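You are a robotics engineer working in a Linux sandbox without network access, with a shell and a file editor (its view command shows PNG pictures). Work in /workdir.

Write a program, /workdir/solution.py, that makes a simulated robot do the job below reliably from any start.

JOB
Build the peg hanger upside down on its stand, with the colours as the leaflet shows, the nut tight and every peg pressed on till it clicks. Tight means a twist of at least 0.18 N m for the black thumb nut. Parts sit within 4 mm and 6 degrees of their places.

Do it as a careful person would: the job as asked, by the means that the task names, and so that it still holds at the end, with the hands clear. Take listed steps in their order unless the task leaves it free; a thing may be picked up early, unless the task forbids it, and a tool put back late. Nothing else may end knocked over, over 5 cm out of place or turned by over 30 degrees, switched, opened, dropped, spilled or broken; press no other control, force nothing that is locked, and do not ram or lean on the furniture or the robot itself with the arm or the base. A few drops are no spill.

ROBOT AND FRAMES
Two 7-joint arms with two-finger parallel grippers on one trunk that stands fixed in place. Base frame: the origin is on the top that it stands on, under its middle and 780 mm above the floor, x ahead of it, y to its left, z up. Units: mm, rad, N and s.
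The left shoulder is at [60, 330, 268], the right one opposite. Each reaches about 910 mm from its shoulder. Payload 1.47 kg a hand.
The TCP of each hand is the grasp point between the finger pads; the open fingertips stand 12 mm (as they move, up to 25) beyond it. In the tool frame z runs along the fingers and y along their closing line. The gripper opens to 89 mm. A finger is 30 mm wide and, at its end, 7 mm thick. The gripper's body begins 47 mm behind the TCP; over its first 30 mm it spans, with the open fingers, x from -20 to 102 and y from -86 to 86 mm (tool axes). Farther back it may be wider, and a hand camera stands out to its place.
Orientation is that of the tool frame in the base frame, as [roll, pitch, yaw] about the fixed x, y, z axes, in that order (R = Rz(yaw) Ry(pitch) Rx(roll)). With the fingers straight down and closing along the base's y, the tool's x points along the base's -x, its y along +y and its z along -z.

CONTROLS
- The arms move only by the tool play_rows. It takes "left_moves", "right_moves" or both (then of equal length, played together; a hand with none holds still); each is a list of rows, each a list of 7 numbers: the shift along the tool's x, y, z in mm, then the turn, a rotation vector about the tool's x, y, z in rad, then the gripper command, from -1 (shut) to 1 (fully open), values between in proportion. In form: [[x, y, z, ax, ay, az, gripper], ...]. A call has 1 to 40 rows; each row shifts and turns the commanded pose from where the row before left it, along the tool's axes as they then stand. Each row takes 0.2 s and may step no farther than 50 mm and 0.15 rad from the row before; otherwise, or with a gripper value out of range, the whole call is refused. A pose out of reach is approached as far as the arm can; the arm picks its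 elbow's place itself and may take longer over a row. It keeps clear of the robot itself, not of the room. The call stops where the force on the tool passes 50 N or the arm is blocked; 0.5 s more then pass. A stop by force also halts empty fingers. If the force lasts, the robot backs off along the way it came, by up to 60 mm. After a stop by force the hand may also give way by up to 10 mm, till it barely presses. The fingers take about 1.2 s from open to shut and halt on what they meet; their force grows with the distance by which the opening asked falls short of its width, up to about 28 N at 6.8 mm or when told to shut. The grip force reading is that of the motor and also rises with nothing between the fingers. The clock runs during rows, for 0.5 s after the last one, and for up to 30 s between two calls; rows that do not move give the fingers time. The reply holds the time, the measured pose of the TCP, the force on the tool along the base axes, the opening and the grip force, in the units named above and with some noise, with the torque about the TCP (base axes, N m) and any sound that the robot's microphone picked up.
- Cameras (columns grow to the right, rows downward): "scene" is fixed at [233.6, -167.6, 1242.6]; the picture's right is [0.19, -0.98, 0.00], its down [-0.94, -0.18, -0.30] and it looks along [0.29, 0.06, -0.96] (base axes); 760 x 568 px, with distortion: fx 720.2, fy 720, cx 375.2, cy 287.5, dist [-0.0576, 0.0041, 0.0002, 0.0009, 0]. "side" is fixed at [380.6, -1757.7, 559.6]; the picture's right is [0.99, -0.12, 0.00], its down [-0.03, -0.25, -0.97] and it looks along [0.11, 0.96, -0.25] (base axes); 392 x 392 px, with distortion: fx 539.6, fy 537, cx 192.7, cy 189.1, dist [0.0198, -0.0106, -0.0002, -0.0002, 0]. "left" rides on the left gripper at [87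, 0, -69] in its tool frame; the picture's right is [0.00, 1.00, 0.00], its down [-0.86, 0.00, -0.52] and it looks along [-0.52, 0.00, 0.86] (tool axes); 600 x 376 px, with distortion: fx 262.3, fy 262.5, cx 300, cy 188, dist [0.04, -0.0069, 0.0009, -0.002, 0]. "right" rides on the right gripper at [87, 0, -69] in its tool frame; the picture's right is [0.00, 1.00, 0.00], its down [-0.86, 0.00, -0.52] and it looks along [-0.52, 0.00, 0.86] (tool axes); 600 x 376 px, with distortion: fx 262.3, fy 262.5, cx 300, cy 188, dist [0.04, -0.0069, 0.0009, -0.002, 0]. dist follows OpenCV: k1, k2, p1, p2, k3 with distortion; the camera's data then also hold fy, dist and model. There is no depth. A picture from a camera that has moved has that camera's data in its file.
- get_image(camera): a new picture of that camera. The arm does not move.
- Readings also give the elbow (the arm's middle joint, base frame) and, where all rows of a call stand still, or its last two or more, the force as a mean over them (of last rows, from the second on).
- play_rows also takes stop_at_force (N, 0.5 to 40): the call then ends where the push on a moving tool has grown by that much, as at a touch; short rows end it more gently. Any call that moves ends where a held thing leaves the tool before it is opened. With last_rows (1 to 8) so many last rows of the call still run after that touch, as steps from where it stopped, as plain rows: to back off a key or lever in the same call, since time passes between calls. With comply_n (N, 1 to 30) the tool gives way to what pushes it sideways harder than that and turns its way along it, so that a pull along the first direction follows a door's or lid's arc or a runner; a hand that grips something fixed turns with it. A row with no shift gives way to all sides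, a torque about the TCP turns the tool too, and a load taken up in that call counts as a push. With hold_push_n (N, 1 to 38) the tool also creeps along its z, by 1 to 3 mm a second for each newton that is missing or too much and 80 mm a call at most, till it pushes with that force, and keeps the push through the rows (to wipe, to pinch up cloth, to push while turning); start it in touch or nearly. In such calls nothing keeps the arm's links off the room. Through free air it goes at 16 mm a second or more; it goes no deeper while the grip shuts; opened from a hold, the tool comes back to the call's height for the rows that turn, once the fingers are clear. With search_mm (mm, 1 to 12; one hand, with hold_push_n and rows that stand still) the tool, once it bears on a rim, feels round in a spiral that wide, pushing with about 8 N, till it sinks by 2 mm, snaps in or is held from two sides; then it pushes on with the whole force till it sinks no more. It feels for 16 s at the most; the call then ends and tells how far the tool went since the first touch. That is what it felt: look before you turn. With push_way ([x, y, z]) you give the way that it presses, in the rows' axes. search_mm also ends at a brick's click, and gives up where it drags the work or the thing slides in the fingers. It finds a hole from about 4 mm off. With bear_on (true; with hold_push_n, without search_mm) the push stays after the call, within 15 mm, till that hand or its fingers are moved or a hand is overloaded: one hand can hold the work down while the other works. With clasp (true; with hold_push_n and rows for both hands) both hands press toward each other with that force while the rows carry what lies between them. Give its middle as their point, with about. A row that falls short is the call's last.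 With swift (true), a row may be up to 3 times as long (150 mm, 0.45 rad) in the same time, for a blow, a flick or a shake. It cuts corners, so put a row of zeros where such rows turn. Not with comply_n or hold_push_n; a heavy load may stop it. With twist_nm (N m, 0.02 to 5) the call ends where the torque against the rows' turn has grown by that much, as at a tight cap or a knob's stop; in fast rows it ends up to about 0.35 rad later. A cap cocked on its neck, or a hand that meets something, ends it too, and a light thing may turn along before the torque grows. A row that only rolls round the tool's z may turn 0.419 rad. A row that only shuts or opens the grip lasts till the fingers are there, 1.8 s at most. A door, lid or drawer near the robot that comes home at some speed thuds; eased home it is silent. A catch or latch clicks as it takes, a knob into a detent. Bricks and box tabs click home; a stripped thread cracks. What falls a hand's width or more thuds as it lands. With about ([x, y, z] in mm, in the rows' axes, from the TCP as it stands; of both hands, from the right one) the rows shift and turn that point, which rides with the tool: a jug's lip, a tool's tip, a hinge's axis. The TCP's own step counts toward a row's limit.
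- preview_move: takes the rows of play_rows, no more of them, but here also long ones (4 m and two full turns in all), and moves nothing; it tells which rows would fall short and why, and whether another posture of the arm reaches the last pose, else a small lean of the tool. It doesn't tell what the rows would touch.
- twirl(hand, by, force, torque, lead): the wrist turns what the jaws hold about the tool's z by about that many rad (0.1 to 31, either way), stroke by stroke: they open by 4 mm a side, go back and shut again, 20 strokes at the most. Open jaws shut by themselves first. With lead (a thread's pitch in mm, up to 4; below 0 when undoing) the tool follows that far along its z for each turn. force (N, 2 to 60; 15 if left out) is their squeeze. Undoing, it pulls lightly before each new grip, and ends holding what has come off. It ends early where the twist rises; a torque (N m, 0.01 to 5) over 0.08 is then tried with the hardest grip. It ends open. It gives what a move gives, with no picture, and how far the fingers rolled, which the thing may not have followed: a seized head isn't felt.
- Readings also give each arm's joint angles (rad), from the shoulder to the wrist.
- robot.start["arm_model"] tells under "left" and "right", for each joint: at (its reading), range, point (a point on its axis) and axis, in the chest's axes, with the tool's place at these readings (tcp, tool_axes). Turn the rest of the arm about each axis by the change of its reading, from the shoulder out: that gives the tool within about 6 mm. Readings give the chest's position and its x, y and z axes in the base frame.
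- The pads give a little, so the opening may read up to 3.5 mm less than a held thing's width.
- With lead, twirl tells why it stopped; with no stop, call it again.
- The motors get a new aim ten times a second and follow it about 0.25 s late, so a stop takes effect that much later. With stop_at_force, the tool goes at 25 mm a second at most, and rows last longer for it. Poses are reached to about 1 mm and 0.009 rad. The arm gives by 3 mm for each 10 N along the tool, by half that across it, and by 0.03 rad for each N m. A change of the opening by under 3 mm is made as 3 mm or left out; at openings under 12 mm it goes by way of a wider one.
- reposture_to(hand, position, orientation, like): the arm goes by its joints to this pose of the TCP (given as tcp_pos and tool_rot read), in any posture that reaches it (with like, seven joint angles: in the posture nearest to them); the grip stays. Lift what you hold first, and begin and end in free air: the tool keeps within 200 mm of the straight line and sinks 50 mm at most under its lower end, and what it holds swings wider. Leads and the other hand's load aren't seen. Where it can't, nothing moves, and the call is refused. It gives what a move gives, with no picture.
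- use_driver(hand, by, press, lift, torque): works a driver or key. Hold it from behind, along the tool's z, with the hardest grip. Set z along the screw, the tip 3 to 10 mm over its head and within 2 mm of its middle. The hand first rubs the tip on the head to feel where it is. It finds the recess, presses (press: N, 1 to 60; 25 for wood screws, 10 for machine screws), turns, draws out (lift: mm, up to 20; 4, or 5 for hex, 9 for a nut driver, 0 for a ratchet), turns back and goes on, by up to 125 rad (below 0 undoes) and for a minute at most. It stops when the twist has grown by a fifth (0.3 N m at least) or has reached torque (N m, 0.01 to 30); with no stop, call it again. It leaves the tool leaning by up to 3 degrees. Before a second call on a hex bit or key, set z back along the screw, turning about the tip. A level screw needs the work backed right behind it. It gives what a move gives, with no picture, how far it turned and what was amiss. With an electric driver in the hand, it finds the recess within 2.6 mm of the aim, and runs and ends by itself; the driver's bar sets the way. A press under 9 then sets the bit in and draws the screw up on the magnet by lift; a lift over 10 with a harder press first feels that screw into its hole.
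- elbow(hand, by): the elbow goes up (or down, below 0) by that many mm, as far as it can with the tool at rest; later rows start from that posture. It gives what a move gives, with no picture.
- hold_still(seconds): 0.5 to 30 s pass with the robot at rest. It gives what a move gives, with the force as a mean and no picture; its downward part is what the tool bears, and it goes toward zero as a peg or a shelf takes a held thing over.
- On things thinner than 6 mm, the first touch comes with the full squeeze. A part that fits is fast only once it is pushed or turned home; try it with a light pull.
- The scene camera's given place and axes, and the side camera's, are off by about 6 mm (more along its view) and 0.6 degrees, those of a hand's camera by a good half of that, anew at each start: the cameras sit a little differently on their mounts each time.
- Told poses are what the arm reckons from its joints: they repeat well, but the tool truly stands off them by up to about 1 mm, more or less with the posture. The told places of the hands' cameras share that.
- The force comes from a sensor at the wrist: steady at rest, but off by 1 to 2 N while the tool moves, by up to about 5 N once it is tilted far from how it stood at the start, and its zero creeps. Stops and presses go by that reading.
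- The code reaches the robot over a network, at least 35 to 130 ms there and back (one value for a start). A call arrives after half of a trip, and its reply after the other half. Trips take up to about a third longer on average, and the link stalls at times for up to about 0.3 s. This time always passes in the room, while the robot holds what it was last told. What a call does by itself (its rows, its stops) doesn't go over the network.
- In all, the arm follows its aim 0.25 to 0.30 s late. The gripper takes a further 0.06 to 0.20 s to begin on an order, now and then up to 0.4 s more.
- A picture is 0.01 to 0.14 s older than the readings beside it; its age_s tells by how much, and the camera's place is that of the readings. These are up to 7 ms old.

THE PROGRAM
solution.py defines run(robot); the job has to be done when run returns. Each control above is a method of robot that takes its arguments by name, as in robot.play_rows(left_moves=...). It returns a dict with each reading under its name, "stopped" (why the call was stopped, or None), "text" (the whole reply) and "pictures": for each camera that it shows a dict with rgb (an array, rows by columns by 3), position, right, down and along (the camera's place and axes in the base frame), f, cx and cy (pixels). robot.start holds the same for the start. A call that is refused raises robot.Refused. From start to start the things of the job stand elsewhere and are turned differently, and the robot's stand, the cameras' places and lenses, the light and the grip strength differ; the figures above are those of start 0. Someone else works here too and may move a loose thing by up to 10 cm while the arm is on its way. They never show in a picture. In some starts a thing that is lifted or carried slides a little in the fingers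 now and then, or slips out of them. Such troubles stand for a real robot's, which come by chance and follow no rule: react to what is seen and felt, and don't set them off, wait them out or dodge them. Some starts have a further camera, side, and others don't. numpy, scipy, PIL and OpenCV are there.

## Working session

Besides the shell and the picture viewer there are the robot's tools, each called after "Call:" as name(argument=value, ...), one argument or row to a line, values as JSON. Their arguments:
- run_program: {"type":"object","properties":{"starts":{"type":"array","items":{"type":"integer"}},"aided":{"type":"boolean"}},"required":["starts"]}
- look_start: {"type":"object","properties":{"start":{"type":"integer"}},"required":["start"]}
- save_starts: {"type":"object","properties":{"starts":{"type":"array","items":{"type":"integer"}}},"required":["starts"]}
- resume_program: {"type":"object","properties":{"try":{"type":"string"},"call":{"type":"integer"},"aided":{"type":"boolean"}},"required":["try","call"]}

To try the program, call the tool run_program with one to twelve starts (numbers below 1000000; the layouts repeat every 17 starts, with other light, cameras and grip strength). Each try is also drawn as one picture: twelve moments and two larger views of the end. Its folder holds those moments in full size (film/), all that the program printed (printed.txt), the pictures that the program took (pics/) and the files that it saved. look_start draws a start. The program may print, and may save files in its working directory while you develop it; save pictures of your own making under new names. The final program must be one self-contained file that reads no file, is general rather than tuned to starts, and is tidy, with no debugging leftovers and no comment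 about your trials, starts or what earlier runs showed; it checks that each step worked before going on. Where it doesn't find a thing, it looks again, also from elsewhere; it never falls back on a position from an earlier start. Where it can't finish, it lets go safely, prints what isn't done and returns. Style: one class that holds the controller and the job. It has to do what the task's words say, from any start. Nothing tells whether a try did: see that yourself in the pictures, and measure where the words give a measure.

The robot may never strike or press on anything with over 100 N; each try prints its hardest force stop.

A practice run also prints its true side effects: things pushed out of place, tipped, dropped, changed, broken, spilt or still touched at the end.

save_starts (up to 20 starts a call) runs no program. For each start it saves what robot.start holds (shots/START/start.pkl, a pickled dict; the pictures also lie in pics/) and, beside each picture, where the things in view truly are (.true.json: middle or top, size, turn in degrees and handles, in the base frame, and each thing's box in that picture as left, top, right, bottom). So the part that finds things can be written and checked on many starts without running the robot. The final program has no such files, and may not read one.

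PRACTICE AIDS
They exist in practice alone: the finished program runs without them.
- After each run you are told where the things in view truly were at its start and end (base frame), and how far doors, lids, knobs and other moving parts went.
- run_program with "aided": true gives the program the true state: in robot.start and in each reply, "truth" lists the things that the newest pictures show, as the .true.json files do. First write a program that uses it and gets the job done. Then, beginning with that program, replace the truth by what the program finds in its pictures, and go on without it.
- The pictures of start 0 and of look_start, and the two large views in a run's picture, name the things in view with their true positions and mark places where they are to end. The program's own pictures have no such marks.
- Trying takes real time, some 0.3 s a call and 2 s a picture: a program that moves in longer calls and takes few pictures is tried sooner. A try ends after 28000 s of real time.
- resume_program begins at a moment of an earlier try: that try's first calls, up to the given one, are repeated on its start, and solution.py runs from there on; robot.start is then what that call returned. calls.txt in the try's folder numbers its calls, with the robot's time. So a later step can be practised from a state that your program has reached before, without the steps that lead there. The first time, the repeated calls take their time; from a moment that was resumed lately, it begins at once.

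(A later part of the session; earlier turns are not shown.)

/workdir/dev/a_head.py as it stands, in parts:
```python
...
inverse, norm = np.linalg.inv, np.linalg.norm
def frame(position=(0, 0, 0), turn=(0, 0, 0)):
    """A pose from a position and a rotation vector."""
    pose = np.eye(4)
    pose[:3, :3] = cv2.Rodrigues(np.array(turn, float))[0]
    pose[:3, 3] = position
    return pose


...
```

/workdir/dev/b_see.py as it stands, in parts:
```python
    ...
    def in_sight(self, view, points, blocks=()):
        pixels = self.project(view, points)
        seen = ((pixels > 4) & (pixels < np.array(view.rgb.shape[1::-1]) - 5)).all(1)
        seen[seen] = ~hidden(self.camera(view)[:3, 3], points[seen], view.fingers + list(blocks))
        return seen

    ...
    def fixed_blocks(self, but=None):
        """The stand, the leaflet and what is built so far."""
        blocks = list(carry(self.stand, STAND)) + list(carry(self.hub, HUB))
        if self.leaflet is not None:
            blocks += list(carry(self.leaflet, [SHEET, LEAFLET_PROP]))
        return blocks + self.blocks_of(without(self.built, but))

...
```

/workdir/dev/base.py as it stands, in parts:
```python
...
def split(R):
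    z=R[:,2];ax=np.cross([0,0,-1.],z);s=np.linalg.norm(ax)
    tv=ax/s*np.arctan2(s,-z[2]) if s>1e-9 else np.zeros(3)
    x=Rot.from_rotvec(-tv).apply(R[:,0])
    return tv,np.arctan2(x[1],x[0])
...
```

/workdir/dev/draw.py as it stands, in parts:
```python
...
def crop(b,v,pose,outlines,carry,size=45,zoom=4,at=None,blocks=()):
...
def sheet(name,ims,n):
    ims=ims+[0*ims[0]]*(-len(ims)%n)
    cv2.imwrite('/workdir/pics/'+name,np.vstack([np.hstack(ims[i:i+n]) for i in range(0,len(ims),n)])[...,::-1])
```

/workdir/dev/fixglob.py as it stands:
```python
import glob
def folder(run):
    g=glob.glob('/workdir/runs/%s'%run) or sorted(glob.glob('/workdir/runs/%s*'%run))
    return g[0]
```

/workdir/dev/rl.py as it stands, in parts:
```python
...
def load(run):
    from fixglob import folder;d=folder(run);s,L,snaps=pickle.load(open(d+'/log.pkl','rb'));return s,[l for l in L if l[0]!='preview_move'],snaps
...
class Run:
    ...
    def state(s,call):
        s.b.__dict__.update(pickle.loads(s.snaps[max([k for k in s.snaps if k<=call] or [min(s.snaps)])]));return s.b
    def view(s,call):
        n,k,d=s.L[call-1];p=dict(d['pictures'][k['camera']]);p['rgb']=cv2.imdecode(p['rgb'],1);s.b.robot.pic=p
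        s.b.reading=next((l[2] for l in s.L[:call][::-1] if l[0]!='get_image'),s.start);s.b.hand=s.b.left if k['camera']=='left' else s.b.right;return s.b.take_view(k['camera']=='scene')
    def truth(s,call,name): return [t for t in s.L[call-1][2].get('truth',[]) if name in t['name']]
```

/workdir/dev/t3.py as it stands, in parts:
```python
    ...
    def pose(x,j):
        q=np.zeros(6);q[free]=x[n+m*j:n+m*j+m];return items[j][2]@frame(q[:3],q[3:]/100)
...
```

```bash
cd /workdir/dev; cat z_debug.py y_inject.py ed.py sm.py det.py mk.py rl.py draw.py
```

```text
# ---- development only ----
import sys, pickle, time, traceback, os
np.set_printoptions(precision=2, suppress=True, linewidth=200)
class _Robot:
    def __init__(s, robot):
        s.r=robot; s.start=robot.start; s.Refused=robot.Refused; s.n=0; s.pics=0; s.log=[]; s.truth=robot.start.get('truth',[])
    def __getattr__(s, name):
        def f(**k):
            r=getattr(s.r,name)(**k); s.n+=name!='preview_move'; s.pics+=name=='get_image'
            if r.get('truth'): s.truth=r['truth']
            d={a:b for a,b in r.items() if a!='pictures'}
            if name=='get_image': d['pictures']={c:{**p,'rgb':cv2.imencode('.png',np.asarray(p['rgb'],np.uint8))[1]} for c,p in r['pictures'].items()}
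            s.log.append((name,k,d))
            if name=='preview_move':
                if 'short' in r['text']: _out('  preview:',r['text'][28:150])
            elif name!='get_image':
                h=_state['b'].hand.name
                ex=' | '.join(l for l in r['text'].split('\n') if not l.startswith(('time','left_','right_','chest','right joints','left joints')))
                ex=ex.replace("the force on the tool changed by as much as was asked; the commanded pose now lies on the row's line, as far along as the tool got",'touch')
                _out('  #%d %s t%.0f'%(s.n,name[:5],r['time']),h[0],r[h+'_tcp_pos'],'F',r[h+'_ft_force'],'w',r[h+'_grip_width'],'j5 %.1f j7 %.2f'%(r[h+'_joint angles'][4],r[h+'_joint angles'][6]),ex)
            return r
        return f
_depth=[0]; _file=open('trace.txt','w'); _state={}
def _out(*a): print(' '*_depth[0]+' '.join(str(x) for x in a),file=_file,flush=True)
def _f(x):
    if isinstance(x,np.ndarray) and x.shape==(4,4):
        if x[2,2]<-0.3:
            y,l=yaw_and_lean(x); return 'T(%.1f %.1f %.1f y%.1f p%.0f r%.0f)'%(*x[:3,3],y/DEGREE,l[1]/DEGREE,l[0]/DEGREE)
        return 'P(%.1f %.1f %.1f y%.1f t%.1f)'%(*x[:3,3],heading(x[:,0])/DEGREE,np.arccos(min(x[2,2],1))/DEGREE)
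    if isinstance(x,SimpleNamespace):
        if hasattr(x,'name'): return x.name+_f(x.pose)+('s%.2f'%x.score if hasattr(x,'score') else '')
        if hasattr(x,'opening'): return 'grasp(c%.0f o%.0f %s)'%(x.cost,x.opening,_f(inverse(x.grip)))
        if hasattr(x,'offset'): return 'seat'+_f(_state['b'].place_of(x))
        if hasattr(x,'support'): return 'fit(%s %.2f n%d)'%(_f(x.pose),x.support,x.count)
        return '.'
    if isinstance(x,(list,tuple)): return '[%d]'%len(x) if len(x)>3 else '['+' '.join(_f(y) for y in x)+']'
    if isinstance(x,float): return '%.2f'%x
    return str(x) if not isinstance(x,np.ndarray) else '~'
def _true(name,pose):
    c=carry(pose,[0,0,10 if name=='arm' else PARTS[name].height/2]); tt=[t for t in _state['b'].robot.truth if name+' ' in t['name']+' ']
    if not tt: return ''
    t=min(tt,key=lambda t:norm(t['centre']-c)); return 'TRUE %s y%s t%s d%s'%(t['centre'],t['yaw'],t['tilt'],(t['centre']-c).round(1))
def _wrap(name,extra=None,enter=False):
    g=getattr(PegHangerBuilder,name,None)
    if g is None: return
    def f(s,*a,**k):
        t0=time.process_time()
        if enter: _out('>',name,*[_f(x) for x in a],'call',s.robot.n); _depth[0]+=1
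        if name in('mount','tighten','straighten'): _snap(s)
        if name!='measure_built' or sys._getframe(1).f_code.co_name!='sits': _state['last']=_state['fits']=[]
        try: r=g(s,*a,**k)
        finally: _depth[0]-=enter
        if name=='measure_built' and sys._getframe(1).f_code.co_name=='sits': return r
        if name=='match_hands': _out('  offset',s.left.offset[:3,3],turn_of(s.left.offset)/DEGREE,'at stand',(inverse(s.left.offset)@s.stand-s.stand)[:3,3],'mount',s.left.mount_error[:3,3],turn_of(s.left.mount_error)/DEGREE)
        if name=='inspect': _out('  skews',np.round([s.skew(a.pose)/DEGREE for a in s.built_parts('arm')],1),'stray %.1f'%max(map(s.stray,s.built_parts('arm'))),'hub',np.round((inverse(s.stand)@s.hub)[:2,3],1),'TRUE',sorted((round(t['yaw']/90+3)%4,int(wrap(t['yaw'],90))) for t in s.robot.truth if 'hanger arm' in t['name'] and 95<t['centre'][2]<101),[t['yaw']-45 for t in s.robot.truth if 'hub' in t['name']])
        if name=='examine' and sys._getframe(1).f_code.co_name!='pick': return r
        _out('<' if enter else '=',name,*([] if enter else [_f(x) for x in a[:1]]),'->',_f(r),extra(s,a,r) if extra else '','pic',s.robot.pics,'%.1fs'%(time.process_time()-t0))
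        return r
    setattr(PegHangerBuilder,name,f)
_snaps={}
def _snap(s):
    ps=s.loose+s.built; vs=[p.views for p in ps]
    for p in ps: p.views=[]
    _snaps[s.robot.n]=pickle.dumps({k:v for k,v in s.__dict__.items() if k!='robot'})
    for p,v in zip(ps,vs): p.views=v
_align=PegHangerBuilder.align
def _al(s,*a,**k):
    r=_align(s,*a,**k); _state.setdefault('fits',[]).append(r); return r
PegHangerBuilder.align=_al
_fits=lambda s,a,r:' '.join(_f(x) for x in _state['fits'][-3:])
for _n in ('mount','fetch','pick','insert','put_aside','hunt','tighten','survey','clear_round_stand','press','straighten','inspect','press_from_above','match_hands','park','ease_arm'): _wrap(_n,enter=True)
for _n in ('plan','lower','feel_in','travel','calibrate','find_leaflet','read_leaflet','release'): _wrap(_n)
_wrap('find',lambda s,a,r:' '.join(_f(p)+' '+_true(p.name,p.pose) for p in s.loose if p.name==a[0]))
_wrap('measure_grip',lambda s,a,r:' '.join('%.2f n%d'%(f.support,f.count) for f in _state['fits'])+' slid '+str((_state['fits'][-1].pose-_state['fits'][0].pose)[:3,3].round(1))+' now '+_f(s.tool@s.held.grip)+_true(s.held.name,s.tool@s.held.grip) if s.held else '')
_wrap('measure_hanger',_fits);_wrap('examine',lambda s,a,r:_true(r.name,r.pose) if r else '');_wrap('bears_twist',lambda s,a,r:s.read('wrist_torque'));_wrap('measure_hub',_fits);_wrap('measure_built',lambda s,a,r:_fits(s,a,r)+_true(a[0].name,a[0].pose));_wrap('sits',lambda s,a,r:_f(_state['last'][0])+_true(a[0].name,a[0].pose));_wrap('swing',lambda s,a,r:'%.2f'%(a[1]/DEGREE))
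def _loud(name):
    g=getattr(PegHangerBuilder,name)
    def f(s):
        try: return g(s)
        except RuntimeError: raise
        except Exception: print(traceback.format_exc()[-700:]); raise
    setattr(PegHangerBuilder,name,f)
_loud('build');_loud('withdraw')
def run(robot):
    r=_Robot(robot); b=_state['b']=PegHangerBuilder(r)
    try: b.run()
    except Exception: print(traceback.format_exc()[-700:])
    finally:
        print('calls',r.n,'pics',r.pics,'time',b.reading['time'],'cpu %.0f'%time.process_time())
        pickle.dump((r.start,r.log,_snaps),open('log.pkl','wb'))


# ---- development only: drops on purpose ----
_P={'arm':0.08,'disc':0.15,'nut':0.15,'red':0.4,'yellow':0.3,'blue':0.3}; _rng=[]; _doom={}
_close_on=PegHangerBuilder.close_on
def _co(s,part,grasp):
    if not _rng: _rng.append(np.random.default_rng(int(abs(sum(s.robot.start['left_tcp_pos'])*10))+_SEED))
    ok=_close_on(s,part,grasp); _doom.clear()
    if ok and not any(part is p for p in s.built) and _rng[0].random()<_P[part.name]/(1+2*getattr(s,'drops',0)/3):
        _doom['at']=['lift','cross','cross'][_rng[0].integers(3)]
    return ok
PegHangerBuilder.close_on=_co
_play=PegHangerBuilder.play
def _pl(s,poses,step=45.0,**o):
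    caller=sys._getframe(1).f_code.co_name
    if s.held and _doom.get('at')==caller and step>5:
        _doom.clear(); s.drops=getattr(s,'drops',0)+1
        if caller=='lift': poses=[shifted(s.aim,(poses[0]-s.aim)[:3,3]*_rng[0].uniform(0.2,1))]
        else: poses=poses[:1+int(len(poses)*_rng[0].uniform(0,0.9))]
        _play(s,poses,step)
        rows=rows_through([s.aim,shifted(s.aim,_rng[0].normal(0,8,3)*(1,1,0))],s.held.width+10,3)
        s.call('play_rows',**s.moves(rows)); s.aim=s.tool
        s.play([backed(s.aim,0,30)]); s.set_opening(0); s.aim=s.tool
        _out('DROP',s.held.name,caller,_f(s.tool)); return False
    return _play(s,poses,step,**o)
PegHangerBuilder.play=_pl
def sub(f,a,b):
    s=open(f).read(); assert s.count(a)==1,(f,a,s.count(a)); open(f,'w').write(s.replace(a,b))
def between(f,a,b,new):
    s=open(f).read(); i=s.index(a); j=s.index(b,i) if b else len(s); open(f,'w').write(s[:i]+new+s[j:])
"""sm.py RUN...: a compact account of each try"""
import sys,glob,re,os
for run in sys.argv[1:]:
  for d in glob.glob('/workdir/runs/%s'%run) or sorted(glob.glob('/workdir/runs/%s*'%run)):
    o=[];print('==',d.split('/')[-1],open(d+'/printed.txt').read().strip().replace('\n',' / ')[-400:]);st=False;sk=''
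    for l in open(d+'/trace.txt'):
        l=l.strip()
        m=re.match(r'> (mount|tighten|put_aside|hunt|straighten|press_from_above)\S* ?(\w*).*call (\d+)',l)
        if m:
            if m[1] in('mount','tighten','straighten'): o.append('| %s@%s:'%(m[2] if m[1]=='mount' else m[1][:8],m[3]))
            else: o.append(m[1].upper()+'@'+m[3])
            if m[1]=='straighten': st=True;o.append(sk)
        elif l.startswith('< straighten'): st=False;o.append(l.split()[3][0]+tr)
        elif l.startswith('skews'):
            sk=re.sub(r'\s+',' ',re.search(r'\[.*?\] stray \S+ hub \[.*?\]',l)[0]).replace('stray ','').replace(' hub ','');tr=' true'+' '.join(re.findall(r', (-?\d+)\)',l))+' h'+l.split()[-1]
            if st: o.append(sk)
        elif l.startswith('= plan'):
            m=re.search(r'grasp\(c(\d+) o(\d+) .* p(\S+) r',l)
            if not m or int(m[1])>25: o.append('g(c%s,p%s)'%(m[1],m[3]) if m else 'NOGRASP')
        elif l.startswith('DROP'): o.append('DROP:'+l.split()[2])
        elif l.startswith('> park'): o.append('~')
        elif l.startswith('> ease'): o.append('EASE')
        elif l.startswith('offset'): o.append(re.search(r'at stand \[.*?\]',l)[0])
        elif l.startswith('< pick -> False'): o.append('PICKFAIL')
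        elif l.startswith('= lower'): o.append('L%.0f'%float(l.split('-> ')[1].split()[0]))
        elif l.startswith('= feel_in'): o.append('f%.0f'%float(l.split('-> ')[1].split()[0]))
        elif l.startswith('= sits') and '-> False' in l:
            w='NOTSIT:'+re.match(r'= sits ([a-z]+)',l)[1]; o.append(w)
        elif l.startswith('= travel') and 'False' in l: o.append('TRAVELFAIL')
        elif re.match('= measure_(hub|built)',l) and '-> False' in l: o.append('no'+l.split()[1][8:])
        elif l.startswith('= measure_grip'):
            m=re.search(r'None (\S+) n(\d+) (\S+) n(\d+) slid (\[.*?\]).* d(\[.*?\])',l)
            if m:
                dd=[float(x) for x in m[6][1:-1].split()]; took=float(m[3])>float(m[1])+.15 and int(m[4])>int(m[2])+12
                if took or max(map(abs,dd))>2.5: o.append('%s(%s/%s d%s)'%('SLID' if took else 'off',m[1],m[3],dd))
        elif 'heard' in l:
            m=re.search(r'F \[\S+ \S+ (\S+)\]',l); o.append(l.split('heard: ')[1].split(' | ')[0]+'%.0f'%float(m[1]))
        elif l.startswith('< press -> False'): o.append('NOCLICK')
        elif l.startswith('= bears_twist'): o.append('twist'+l.split()[3])
        if 'leant' in l or 'out of reach' in l: o.append('BAD[%s %s]'%(l.split()[0],l[-60:]))
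        if l.startswith('#') and 'stopped' in l and 'touch' not in l and 'torque' not in l and 'sank' not in l and 'snap' not in l: o.append('STOP[%s %s]'%(l.split()[0],l.split('stopped')[-1].split('):')[-1][:45]))
    print(' '.join(o))
import sys,glob,re
from fixglob import folder;d=folder(sys.argv[1]);a,b=int(sys.argv[2]),int(sys.argv[3]);c=0;last=''
for l in open(d+'/trace.txt'):
    l=l.strip();m=re.match(r'#(\d+)',l)
    if m: c=int(m[1]);prev=last;last=l
    if a<=c<=b and re.match(sys.argv[4] if len(sys.argv)>4 else r'= (measure_|lower|examine|plan|sits)',l):
        l=re.sub(r' pic \d+ \S+s$','',l).replace('measure_','').replace(' t0.0','')
        if l.startswith('= lower'): l+=' '+re.search(r'\[.*\] F \[.*?\]',last)[0]+' F0'+re.search(r'F (\[.*?\])',prev)[1]
        l=re.sub(r'^= (built|examine) \S+( \S+ \S+ y\S+\S*)? ',r'= \1 ',l)
        print(c,l[2:210])
"""mk.py RUN CALL [probe.py]: a dev build that resumes from the snapshot of RUN at CALL"""
import sys,glob,pickle,base64,subprocess
subprocess.run(['/workdir/dev/build.sh'])
s,L,snaps=pickle.load(open(__import__('fixglob').folder(sys.argv[1])+'/log.pkl','rb'))
print('snapshots',sorted(snaps));c=int(sys.argv[2]);c=max(k for k in snaps if k<=c)
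src=open('/workdir/solution.py').read()
body=open(sys.argv[3]).read() if len(sys.argv)>3 else 'def probe(b): b.run()\n'
src=src.replace('    try: b.run()\n','    try: _restore(b); probe(b)\n').replace('b=_state[\'b\']=PegHangerBuilder(r)','b=_state[\'b\']=PegHangerBuilder.__new__(PegHangerBuilder); b.robot=r; r.n=%d'%int(sys.argv[2]))
src+='''
def _restore(b):
    import base64
    b.__dict__.update(pickle.loads(base64.b64decode(%r)))
    b.reading={**b.reading,**{k:v for k,v in b.robot.start.items() if k!='pictures'}}; b.aim=b.tool
'''%base64.b64encode(pickle.dumps({k:({a:x for a,x in v.items() if a not in('pictures','truth')} if k=='reading' else v) for k,v in pickle.loads(snaps[c]).items()})).decode()+body
open('/workdir/solution.py','w').write(src)

n=int(sys.argv[2]);print('resume at call',[i for i,l in enumerate(L,1) if l[0]!='preview_move'][n-1])
import pickle,glob,sys,numpy as np,cv2
np.set_printoptions(precision=2,suppress=True,linewidth=170)
def load(run):
    from fixglob import folder;d=folder(run);s,L,snaps=pickle.load(open(d+'/log.pkl','rb'));return s,[l for l in L if l[0]!='preview_move'],snaps
exec("".join(open("/workdir/dev/"+f).read() for f in ("a_head.py","b_see.py","c_move.py","d_job.py")))
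from draw import crop,sheet
class Replay:
    def __init__(s,start): s.start=start
    def get_image(s,camera): return {'pictures':{camera:s.pic}}
    def preview_move(s,**k): return {'text':''}
class Run:
    def __init__(s,run):
        s.start,s.L,s.snaps=load(run);s.b=PegHangerBuilder(Replay(s.start))
        s.pics=[i for i,l in enumerate(s.L,1) if l[0]=='get_image']
    def state(s,call):
        s.b.__dict__.update(pickle.loads(s.snaps[max([k for k in s.snaps if k<=call] or [min(s.snaps)])]));return s.b
    def view(s,call):
        n,k,d=s.L[call-1];p=dict(d['pictures'][k['camera']]);p['rgb']=cv2.imdecode(p['rgb'],1);s.b.robot.pic=p
        s.b.reading=next((l[2] for l in s.L[:call][::-1] if l[0]!='get_image'),s.start);s.b.hand=s.b.left if k['camera']=='left' else s.b.right;return s.b.take_view(k['camera']=='scene')
    def truth(s,call,name): return [t for t in s.L[call-1][2].get('truth',[]) if name in t['name']]
import cv2,numpy as np
def crop(b,v,pose,outlines,carry,size=45,zoom=4,at=None,blocks=()):
    c=b.project(v,carry(pose,[at if at is not None else np.vstack([s for s,_ in outlines]).mean(0)]))[0]
    M=np.float32([[zoom,0,(size-c[0])*zoom],[0,zoom,(size-c[1])*zoom]])
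    im=cv2.warpAffine(np.uint8(np.clip(255*(v.rgb/255)**0.75,0,255)),M,(2*size*zoom,)*2,flags=cv2.INTER_CUBIC)
    for s,_ in outlines:
        l=b.outline(v,pose,s,blocks)
        if l:
            for p in l[1]: cv2.circle(im,tuple(int(round(x)) for x in M@[*p,1]),1,(255,0,255),-1)
    return im
def sheet(name,ims,n):
    ims=ims+[0*ims[0]]*(-len(ims)%n)
    cv2.imwrite('/workdir/pics/'+name,np.vstack([np.hstack(ims[i:i+n]) for i in range(0,len(ims),n)])[...,::-1])
```

```bash
cd /workdir/dev; python det.py 024_start16 395 545 '= (examine|find|plan|lower)|DROP|> (hunt|put_aside|pick)' | cut -c1-230; cat kin.py | head -60
```

```text
402 lower P(488.6 -110.2 101.0 y-92.5) -> 2.86  [488.1, -103.3, 161.4] F [0.3, -0.6, 0.1] F0[0.2, 0.3, 0.5]
413 pick yellowP(677.2 20.4 14.9 y-63.9 t90.0)s0.67 [8] call 414
413 plan yellowP(677.2 20.4 14.9 y-63.9 t90.0)s0.67 -> None 
413 plan yellowP(677.2 20.4 14.9 y-63.9 t90.0)s0.67 -> grasp(c221 o21 P(-0.0 24.9 37.4 y-90.0 t80.0)) 
415 examine -> None 
415 find yellow -> None yellowP(670.4 18.2 8.7 y20.0)s0.85 TRUE [653.0, 7.0, 16.0] y-154.0 t91 d[-17.4 -11.2 -22.7]
415 pick yellowP(670.4 18.2 8.7 y20.0)s0.85 [8] call 416
415 plan yellowP(670.4 18.2 8.7 y20.0)s0.85 -> grasp(c5 o26 T(-2.4 0.0 59.9 y-0.0 p10 r-0)) 
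418 examine -> None 
418 find yellow -> None yellowP(653.6 9.8 8.5 y27.7)s0.75 TRUE [653.0, 7.0, 16.0] y-154.0 t91 d[ -0.6  -2.8 -22.5]
418 pick yellowP(653.6 9.8 8.5 y27.7)s0.75 [8] call 419
418 plan yellowP(653.6 9.8 8.5 y27.7)s0.75 -> grasp(c0 o26 T(-0.0 -0.0 60.1 y0.0 p0 r-0)) 
421 examine -> None 
421 find yellow -> None yellowP(666.8 15.8 8.8 y-65.5 t107.2)s0.80 TRUE [653.0, 7.0, 16.0] y-154.0 t91 d[12.   3.7 16. ]
421 pick yellowP(666.8 15.8 8.8 y-65.5 t107.2)s0.80 [8] call 422
421 plan yellowP(666.8 15.8 8.8 y-65.5 t107.2)s0.80 -> None 
421 plan yellowP(666.8 15.8 8.8 y-65.5 t107.2)s0.80 -> None 
423 plan yellowP(666.8 15.8 8.8 y-65.5 t107.2)s0.80 -> None 
423 plan yellowP(666.8 15.8 8.8 y-65.5 t107.2)s0.80 -> None 
423 hunt yellow T(359.1 -578.8 407.9 y-39.6 p-0 r0) call 423
424 find yellow -> None 
426 find yellow -> None 
428 find yellow -> None 
430 find yellow -> None 
432 find yellow -> None 
435 find yellow -> None 
438 find yellow -> None yellowP(678.7 20.5 18.4 y-59.7 t83.9)s0.95 TRUE [653.0, 7.0, 16.0] y-154.0 t91 d[-0.3  2.2 -5.6]
438 pick yellowP(678.7 20.5 18.4 y-59.7 t83.9)s0.95 [8] call 439
438 plan yellowP(678.7 20.5 18.4 y-59.7 t83.9)s0.95 -> None 
438 plan yellowP(678.7 20.5 18.4 y-59.7 t83.9)s0.95 -> grasp(c216 o21 P(-0.0 24.2 33.3 y90.0 t96.3)) 
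441 examine -> yellowP(680.3 21.5 14.6 y-63.7 t90.0)s0.72 TRUE [653.0, 7.0, 16.0] y-154.0 t91 d[-0.4 -1.2  1.4]
441 examine -> yellowP(680.1 22.0 14.6 y-63.3 t90.0)s0.68 TRUE [653.0, 7.0, 16.0] y-154.0 t91 d[-0.3 -1.5  1.4]
441 pick yellowP(680.1 22.0 14.6 y-63.3 t90.0)s0.95 [8] call 442
441 plan yellowP(680.1 22.0 14.6 y-63.3 t90.0)s0.95 -> None 
441 plan yellowP(680.1 22.0 14.6 y-63.3 t90.0)s0.95 -> grasp(c208 o21 P(-0.0 22.7 35.0 y-90.0 t90.0)) 
444 examine -> yellowP(680.3 21.2 14.5 y-63.6 t90.0)s0.70 TRUE [653.0, 7.0, 16.0] y-154.0 t91 d[-0.4 -0.9  1.5]
452 put_aside call 452
460 lower P(469.2 -230.7 14.6 y-63.9 t90.0) -> -0.20  [438.4, -245.9, 37.5] F [1.0, -0.1, -0.5] F0[0.9, 0.2, -0.8]
463 pick yellowP(469.7 -230.6 14.3 y-64.1 t89.8)s0.95 [8] call 463
463 plan yellowP(469.7 -230.6 14.3 y-64.1 t89.8)s0.95 -> grasp(c82 o28 T(-0.0 23.8 48.0 y90.0 p-44 r-0)) 
465 examine -> None 
465 find yellow -> None 
465 hunt yellow T(384.6 -271.9 83.2 y25.4 p46 r0) call 466
467 find yellow -> None 
469 find yellow -> None 
471 find yellow -> None yellowP(415.9 -257.9 14.8 y116.5 t90.0)s0.73 TRUE [442.0, -245.0, 16.0] y-154.0 t91 d[-0.8 -0.5  1.2]
471 pick yellowP(415.9 -257.9 14.8 y116.5 t90.0)s0.73 [8] call 472
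471 plan yellowP(415.9 -257.9 14.8 y116.5 t90.0)s0.73 -> None 
471 plan yellowP(415.9 -257.9 14.8 y116.5 t90.0)s0.73 -> grasp(c180 o28 P(0.0 20.7 42.0 y-89.9 t90.0)) 
474 examine -> yellowP(416.6 -257.7 16.3 y116.7 t104.5)s0.79 TRUE [442.0, -245.0, 16.0] y-154.0 t91 d[-0.9  0.2  7.2]
474 examine -> yellowP(415.9 -258.0 14.8 y116.6 t90.0)s0.76 TRUE [442.0, -245.0, 16.0] y-154.0 t91 d[-0.7 -0.5  1.2]
482 put_aside call 482
490 lower P(441.8 -249.1 14.6 y-18.6 t90.0) -> 0.21  [429.0, -288.6, 35.6] F [1.1, 0.1, -0.4] F0[1.1, 0.1, -0.7]
493 pick yellowP(442.7 -249.1 14.8 y-18.9 t89.9)s0.73 [8] call 493
493 plan yellowP(442.7 -249.1 14.8 y-18.9 t89.9)s0.73 -> None 
493 plan yellowP(442.7 -249.1 14.8 y-18.9 t89.9)s0.73 -> grasp(c180 o28 P(-0.0 20.7 42.0 y-90.0 t90.1)) 
495 examine -> yellowP(443.4 -248.6 14.6 y-19.2 t90.0)s0.86 TRUE [433.0, -277.0, 16.0] y71.0 t91 d[-0.5 -0.   1.4]
503 put_aside call 503
511 lower P(419.2 -271.7 14.6 y-19.4 t90.0) -> -0.19  [405.1, -310.7, 35.5] F [1.1, -0.1, -0.2] F0[1.1, 0.2, -0.7]
514 pick yellowP(419.0 -271.2 14.5 y-19.4 t90.0)s0.73 [8] call 514
514 plan yellowP(419.0 -271.2 14.5 y-19.4 t90.0)s0.73 -> None 
514 plan yellowP(419.0 -271.2 14.5 y-19.4 t90.0)s0.73 -> grasp(c180 o28 P(0.0 20.7 42.0 y90.0 t90.0)) 
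516 examine -> yellowP(420.1 -271.7 14.5 y-20.3 t90.0)s0.78 TRUE [409.0, -300.0, 16.0] y70.0 t91 d[-0.7 -0.2  1.5]
524 put_aside call 524
532 lower P(390.9 -309.5 14.6 y159.5 t90.0) -> 0.10  [405.9, -270.6, 35.5] F [1.1, 0.2, -0.7] F0[1.0, 0.1, -0.8]
535 pick yellowP(391.2 -310.0 15.0 y159.5 t90.3)s0.73 [8] call 535
535 plan yellowP(391.2 -310.0 15.0 y159.5 t90.3)s0.73 -> grasp(c77 o28 T(-0.0 24.8 42.9 y90.0 p-56 r0)) 
537 examine -> yellowP(391.1 -310.4 14.6 y159.5 t90.0)s0.65 TRUE [401.0, -282.0, 16.0] y-110.0 t91 d[-0.6  0.3  1.4]
import numpy as np, pickle
from scipy.spatial.transform import Rotation as Rot
class Arm:
    def __init__(s,m,chest):
        s.q0=np.array(m['at']);s.rng=np.array(m['range']);s.pt=np.array(m['point'])+chest
        s.ax=np.array(m['axis']);s.ax/=np.linalg.norm(s.ax,axis=1)[:,None]
        s.tcp=np.array(m['tcp'])+chest;s.R=np.array(m['tool_axes']).T
    def fk(s,q):
        R=np.eye(3);t=np.zeros(3);pts=[];axs=[]
        for i in range(7):
            pts.append(R@s.pt[i]+t);axs.append(R@s.ax[i])
            Ri=Rot.from_rotvec(s.ax[i]*(q[i]-s.q0[i])).as_matrix()
            t=t+R@(s.pt[i]-Ri@s.pt[i]);R=R@Ri
        return R@s.tcp+t,R@s.R,np.array(pts),np.array(axs)
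    def ik(s,p,R,q,n=100):
        q=np.array(q,float)
        for _ in range(n):
            p1,R1,pts,axs=s.fk(q)
            e=np.r_[(p-p1)/300,Rot.from_matrix(R@R1.T).as_rotvec()]
            if np.linalg.norm(e)<1e-4: break
            J=np.r_[np.cross(axs,p1-pts).T/300,axs.T]
            dq=J.T@np.linalg.solve(J@J.T+1e-3*np.eye(6),e)
            q=np.clip(q+dq*min(1,0.3/np.abs(dq).max()),s.rng[:,0],s.rng[:,1])
        return q,np.linalg.norm(e[:3])*300,np.linalg.norm(e[3:])
```

```bash
cd /workdir/dev; cat > e2.py <<'E'
from rl import *
ims=[]
for run,name,calls in (('024_start16','yellow',(415,441,474,495,516,537)),):
    R=Run(run);b=R.state(415)
    for c in calls:
        c=min(R.pics,key=lambda k:abs(k-c)); v=R.view(c)
        t=[t for t in R.truth(c,name) if t['tilt']>60][0]
        print(c,t)
        ims.append(crop(b,v,frame(t['centre']),[],carry,size=75,zoom=3,at=(0,0,0)))
sheet('c7_a.png',ims,3)
E
python e2.py
```

```text
414 {'name': 'yellow swivel peg', 'centre': [653.0, 7.0, 16.0], 'size': [15.0, 13.0, 60.0], 'yaw': -154.0, 'tilt': 91, 'foot_top_z': [8.0, 24.0]}
442 {'name': 'yellow swivel peg', 'centre': [653.0, 7.0, 16.0], 'size': [15.0, 13.0, 60.0], 'yaw': -154.0, 'tilt': 91, 'foot_top_z': [8.0, 24.0]}
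475 {'name': 'yellow swivel peg', 'centre': [442.0, -245.0, 16.0], 'size': [15.0, 13.0, 60.0], 'yaw': -154.0, 'tilt': 91, 'foot_top_z': [8.0, 24.0]}
496 {'name': 'yellow swivel peg', 'centre': [433.0, -277.0, 16.0], 'size': [15.0, 13.0, 60.0], 'yaw': 71.0, 'tilt': 91, 'foot_top_z': [8.0, 24.0]}
517 {'name': 'yellow swivel peg', 'centre': [409.0, -300.0, 16.0], 'size': [15.0, 13.0, 60.0], 'yaw': 70.0, 'tilt': 91, 'foot_top_z': [8.0, 24.0]}
538 {'name': 'yellow swivel peg', 'centre': [401.0, -282.0, 16.0], 'size': [15.0, 13.0, 60.0], 'yaw': -110.0, 'tilt': 91, 'foot_top_z': [8.0, 24.0]}
```

View /workdir/pics/c7_a.png

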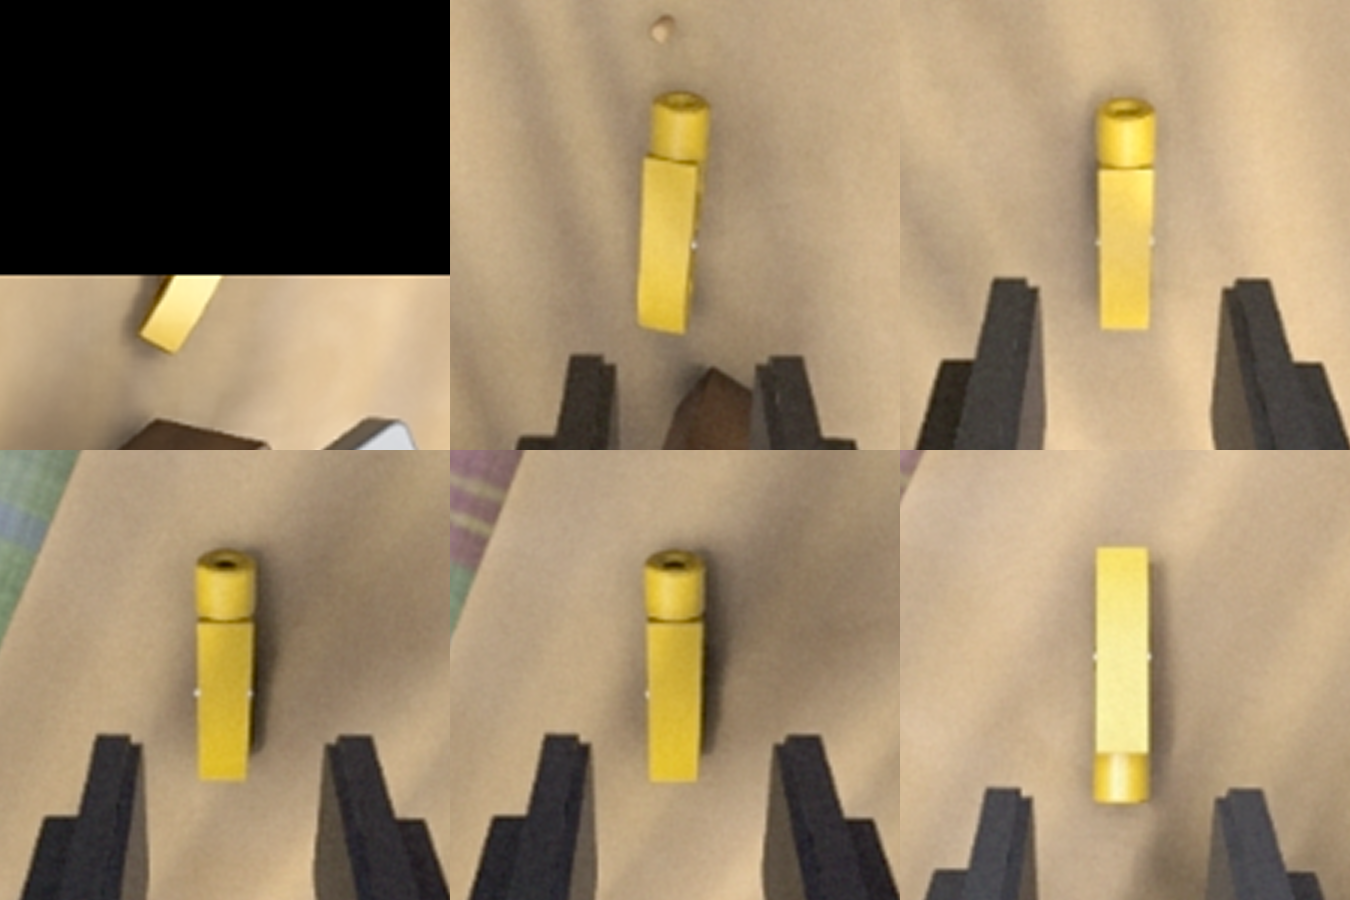

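```bash
cd /workdir/dev; cat > e3.py <<'E'
from rl import *
import glob,pickle
# collect all pictures with lying pegs (truth tilt>30) in all aided runs
out=[]
for d in sorted(glob.glob('/workdir/runs/02[2-4]*')):
    try: s,L,snaps=pickle.load(open(d+'/log.pkl','rb'))
    except Exception as e: continue
    L=[l for l in L if l[0]!='preview_move']
    seen={}
    for i,l in enumerate(L,1):
        if l[0]=='get_image':
            for t in l[2].get('truth',[]):
                if 'peg' in t['name'] and 'swivel' in t['name'] and t['tilt']>20:
                    seen.setdefault((t['name'].split()[0],tuple(t['centre']),t['yaw'],t['tilt'],tuple(t['foot_top_z'])),[]).append(i)
    for k,v in seen.items(): print(d.split('/')[-1],k,v)
E
python e3.py
```

```text
023_start3 ('yellow', (663.0, 8.0, 16.0), -135.0, 91, (8.0, 24.0)) [299, 301, 304, 309, 314, 316, 319, 324, 329, 344, 346, 349]
023_start3 ('yellow', (660.0, 8.0, 16.0), -135.0, 91, (8.0, 24.0)) [354, 357, 362, 365, 370, 375, 395, 397, 399, 401, 403, 405, 408, 411, 413, 416, 418, 421, 424, 427]
023_start3 ('yellow', (659.0, 8.0, 16.0), -137.0, 91, (8.0, 24.0)) [432]
023_start3 ('yellow', (325.0, -129.0, 76.0), -21.0, 36, (46.0, 106.0)) [436]
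023_start3 ('yellow', (401.0, -89.0, 139.0), 78.0, 36, (109.0, 169.0)) [436]
023_start3 ('red', (374.0, -162.0, 126.0), 29.0, 36, (97.0, 155.0)) [436]
023_start3 ('yellow', (559.0, -97.0, 15.0), 153.0, 91, (9.0, 22.0)) [449, 451, 453, 455, 457, 459, 461, 464, 466, 468, 470, 473, 475, 477, 479, 482, 484, 487, 489, 492, 494, 497, 500, 502]
023_start3 ('yellow', (302.0, -138.0, 90.0), -9.0, 32, (60.0, 121.0)) [449, 451, 453, 455, 457, 459, 461, 464, 466, 468, 470]
023_start3 ('yellow', (376.0, -84.0, 145.0), 86.0, 32, (115.0, 176.0)) [449, 451, 453, 455, 457, 459, 461, 464, 466, 468, 470]
023_start3 ('red', (364.0, -160.0, 131.0), 37.0, 32, (101.0, 161.0)) [449, 451, 453, 455, 457, 459, 461, 464, 466, 468, 470]
023_start3 ('yellow', (289.0, -151.0, 76.0), 0.0, 36, (46.0, 106.0)) [473, 475, 477, 479, 482, 484, 487, 489, 492, 494, 497, 500, 502]
023_start3 ('yellow', (345.0, -86.0, 140.0), 99.0, 37, (110.0, 170.0)) [473, 475, 477, 479, 482, 484, 487, 489, 492, 494, 497, 500, 502]
023_start3 ('red', (347.0, -163.0, 126.0), 50.0, 36, (97.0, 155.0)) [473, 475, 477, 479, 482, 484, 487, 489, 492, 494, 497, 500, 502]
024_start12 ('blue', (534.0, 111.0, 15.0), 58.0, 91, (9.0, 22.0)) [449, 452, 457, 465, 467, 470, 473, 478, 482, 498, 500, 503, 508, 513, 530, 532, 535, 538, 543, 548]
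024_start12 ('blue', (563.0, 145.0, 16.0), -141.0, 91, (8.0, 24.0)) [465, 467, 470, 473, 478, 482, 498, 500, 503, 508, 513, 530, 532, 535, 538]
024_start12 ('blue', (564.0, 145.0, 16.0), -134.0, 91, (8.0, 24.0)) [543]
024_start12 ('blue', (318.0, -162.0, 82.0), -134.0, 91, (74.0, 90.0)) [548]
024_start15 ('yellow', (663.0, 52.0, 15.0), 22.0, 91, (9.0, 22.0)) [330, 332, 334, 336, 338, 341, 346, 350, 365, 367, 370, 375, 383, 386, 391, 398, 400, 402, 404, 407, 412, 417, 432, 434, 437]
024_start15 ('yellow', (568.0, 2.0, 16.0), -149.0, 91, (8.0, 24.0)) [383, 386, 391, 398, 400, 402, 404, 407, 412, 417, 432, 434, 437, 442, 449, 452, 455, 458, 460, 462, 464, 466, 468, 472, 477, 482, 494, 499, 504, 515, 520, 525, 541, 543, 548, 552, 555, 558, 560, 562, 564, 566, 568, 571, 574, 577, 579, 582, 584, 586, 588, 590, 592, 595, 598, 603, 605, 608, 610, 612, 614, 616, 618, 621, 624]
024_start15 ('yellow', (663.0, 52.0, 15.0), 23.0, 91, (8.0, 22.0)) [442]
024_start15 ('yellow', (660.0, 66.0, 15.0), 25.0, 91, (9.0, 22.0)) [449, 452, 455, 458, 460, 462, 464, 466, 468, 472]
024_start15 ('yellow', (660.0, 66.0, 15.0), 24.0, 91, (9.0, 22.0)) [477]
024_start15 ('yellow', (374.0, -224.0, 81.0), -65.0, 91, (74.0, 88.0)) [482]
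024_start15 ('yellow', (376.0, -224.0, 15.0), -65.0, 91, (9.0, 22.0)) [494]
024_start15 ('yellow', (376.0, -225.0, 15.0), -66.0, 91, (9.0, 22.0)) [499]
024_start15 ('yellow', (383.0, -258.0, 81.0), 24.0, 91, (74.0, 87.0)) [504]
024_start15 ('yellow', (383.0, -258.0, 15.0), 25.0, 91, (9.0, 22.0)) [515]
024_start15 ('yellow', (383.0, -259.0, 15.0), 24.0, 91, (9.0, 22.0)) [520]
024_start16 ('yellow', (653.0, 7.0, 16.0), -154.0, 91, (8.0, 24.0)) [351, 353, 355, 358, 363, 368, 382, 384, 387, 392, 397, 412, 414, 416, 419, 422, 425, 427, 429, 431, 433, 436, 439, 442, 445]
024_start16 ('yellow', (653.0, 7.0, 16.0), -153.0, 91, (8.0, 24.0)) [450]
024_start16 ('yellow', (442.0, -246.0, 81.0), -153.0, 91, (72.0, 89.0)) [455]
024_start16 ('yellow', (442.0, -245.0, 16.0), -154.0, 91, (8.0, 24.0)) [466, 468, 470, 472, 475]
024_start16 ('yellow', (442.0, -245.0, 16.0), -157.0, 91, (8.0, 24.0)) [480]
024_start16 ('yellow', (432.0, -277.0, 81.0), 87.0, 91, (72.0, 89.0)) [485]
024_start16 ('yellow', (433.0, -277.0, 16.0), 71.0, 91, (8.0, 24.0)) [496, 501]
024_start16 ('yellow', (409.0, -300.0, 81.0), 70.0, 91, (73.0, 90.0)) [506]
024_start16 ('yellow', (409.0, -300.0, 16.0), 70.0, 91, (8.0, 24.0)) [517]
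024_start16 ('yellow', (409.0, -299.0, 16.0), 71.0, 91, (8.0, 24.0)) [522]
024_start16 ('yellow', (400.0, -282.0, 81.0), -105.0, 92, (73.0, 89.0)) [527]
024_start16 ('yellow', (401.0, -282.0, 16.0), -110.0, 91, (8.0, 24.0)) [538]
024_start16 ('yellow', (402.0, -283.0, 16.0), -109.0, 91, (8.0, 24.0)) [543]
024_start16 ('yellow', (565.0, -90.0, 182.0), -91.0, 179, (152.0, 212.0)) [548]
024_start16 ('yellow', (558.0, -89.0, 16.0), 102.0, 91, (8.0, 24.0)) [569, 575, 577, 579, 581, 584]
024_start16 ('yellow', (558.0, -89.0, 16.0), 103.0, 91, (8.0, 24.0)) [589]
024_start16 ('yellow', (604.0, -130.0, 16.0), 125.0, 91, (8.0, 24.0)) [603, 605, 608, 611, 614, 617, 621, 623]
```

```bash
cd /workdir/dev; cat > e4.py <<'E'
from rl import *
ims=[]
def show(run,name,calls,sel,size=50,zoom=4):
    R=Run(run);b=R.state(calls[0])
    for c in calls:
        c=min(R.pics,key=lambda k:abs(k-c)); v=R.view(c)
        t=[t for t in R.truth(c,name) if sel(t)][0]
        print(run,c,t['centre'],t['yaw'],'cam',v.pose[:3,3])
        ims.append(crop(b,v,frame(t['centre']),[],carry,size=size,zoom=zoom,at=(0,0,0)))
show('024_start15','yellow',(434,437,472,494,515,442),lambda t:t['tilt']>60 and t['centre'][2]<15.5,62,3)
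show('024_start12','blue',(535,538),lambda t:t['tilt']>60 and t['centre'][2]>15.5,62,3)
sheet('c7_b.png',ims,4)
E
python e4.py
```

```text
024_start15 434 [663.0, 52.0, 15.0] 22.0 cam [562.55  47.17 288.98]
024_start15 437 [663.0, 52.0, 15.0] 22.0 cam [665.45  47.31 203.58]
024_start15 472 [660.0, 66.0, 15.0] 25.0 cam [703.47 -23.98 170.48]
024_start15 494 [376.0, -224.0, 15.0] -65.0 cam [ 444.  -194.6  169.4]
024_start15 515 [383.0, -258.0, 15.0] 25.0 cam [ 405.6 -308.4  194.1]
024_start15 442 [663.0, 52.0, 15.0] 23.0 cam [679.46  13.32 150.68]
024_start12 535 [563.0, 145.0, 16.0] -141.0 cam [555.05 136.18 204.73]
024_start12 538 [563.0, 145.0, 16.0] -141.0 cam [623.72 191.88 172.33]
```

View /workdir/pics/c7_b.png

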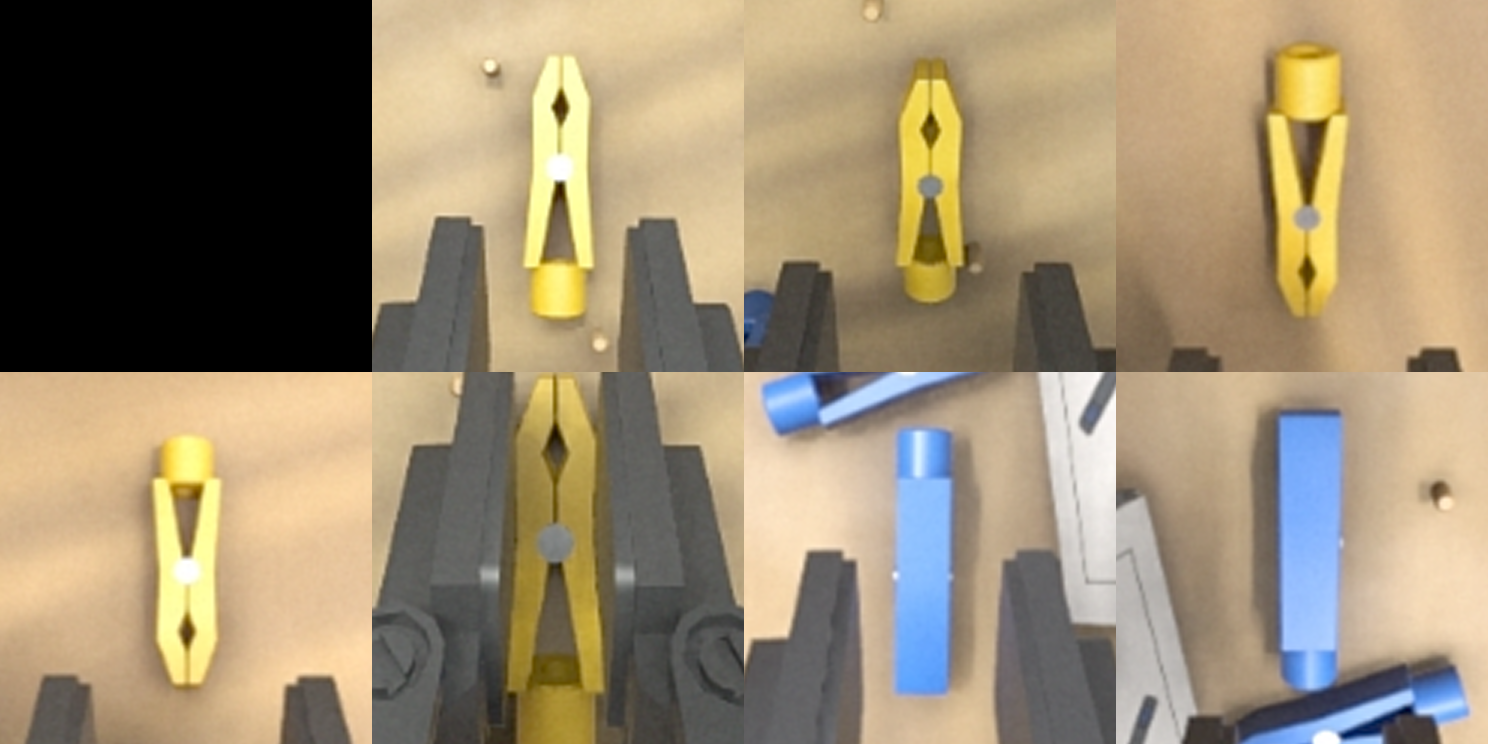

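```bash
cd /workdir/dev; cat > lie.py <<'E'
"""collects views of lying pegs with their true pose -> lie.pkl"""
from rl import *
import glob,pickle
data=[]
for run in ('023_start3','024_start12','024_start15','024_start16'):
    R=Run(run)
    for c in R.pics:
        if R.L[c-1][1]['camera']=='scene': continue
        tt=[t for t in R.L[c-1][2].get('truth',[]) if 'swivel' in t['name'] and 80<t['tilt']<100 and t['centre'][2]<20]
        if not tt: continue
        b=R.state(c); v=R.view(c)
        if b.width<18: continue
        for t in tt:
            if b.in_sight(v,np.array([t['centre']]),b.fixed_blocks())[0] and norm(v.pose[:3,3]-t['centre'])<420:
                data.append((run,c,t))
pickle.dump(data,open('lie.pkl','wb'))
print(len(data))
for d in data: print(d[0],d[1],d[2]['name'][:3],d[2]['centre'],d[2]['yaw'],end=' | ')
E
python lie.py | cut -c1-3000 | head -1; python - <<'E'
import pickle,collections
d=pickle.load(open('/workdir/dev/lie.pkl','rb'))
c=collections.OrderedDict()
for r,k,t in d: c.setdefault((r,t['name'][:3],tuple(t['centre']),t['yaw']),[]).append(k)
for k,v in c.items(): print(k,v)
E
```

```text
107
('023_start3', 'yel', (663.0, 8.0, 16.0), -135.0) [299, 301, 304, 314, 316, 319, 344]
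('023_start3', 'yel', (660.0, 8.0, 16.0), -135.0) [395, 403, 408, 411, 413, 416, 418, 421, 424, 427]
('023_start3', 'yel', (559.0, -97.0, 15.0), 153.0) [449, 451, 453, 455, 457, 459, 461, 468, 473, 475, 477, 479]
('024_start12', 'blu', (534.0, 111.0, 15.0), 58.0) [449, 452, 465, 467, 470, 535, 538]
('024_start12', 'blu', (563.0, 145.0, 16.0), -141.0) [465, 467, 470, 473, 498, 530, 535, 538]
('024_start15', 'yel', (663.0, 52.0, 15.0), 22.0) [330, 332, 334, 336, 338, 341, 365, 383, 386, 398, 402, 404, 432, 437]
('024_start15', 'yel', (568.0, 2.0, 16.0), -149.0) [383, 402, 404, 434, 437, 449, 455, 472, 552, 555, 571, 574, 579, 595, 598, 605, 621, 624]
('024_start15', 'yel', (660.0, 66.0, 15.0), 25.0) [449, 452, 455, 468, 472]
('024_start15', 'yel', (376.0, -224.0, 15.0), -65.0) [494]
('024_start15', 'yel', (383.0, -258.0, 15.0), 25.0) [515]
('024_start16', 'yel', (653.0, 7.0, 16.0), -154.0) [351, 353, 355, 358, 416, 419, 422, 442, 445]
('024_start16', 'yel', (442.0, -245.0, 16.0), -154.0) [466, 468, 470, 472, 475]
('024_start16', 'yel', (433.0, -277.0, 16.0), 71.0) [496]
('024_start16', 'yel', (409.0, -300.0, 16.0), 70.0) [517]
('024_start16', 'yel', (401.0, -282.0, 16.0), -110.0) [538]
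('024_start16', 'yel', (558.0, -89.0, 16.0), 102.0) [569, 575, 577, 579, 581, 584]
('024_start16', 'yel', (604.0, -130.0, 16.0), 125.0) [608]
```

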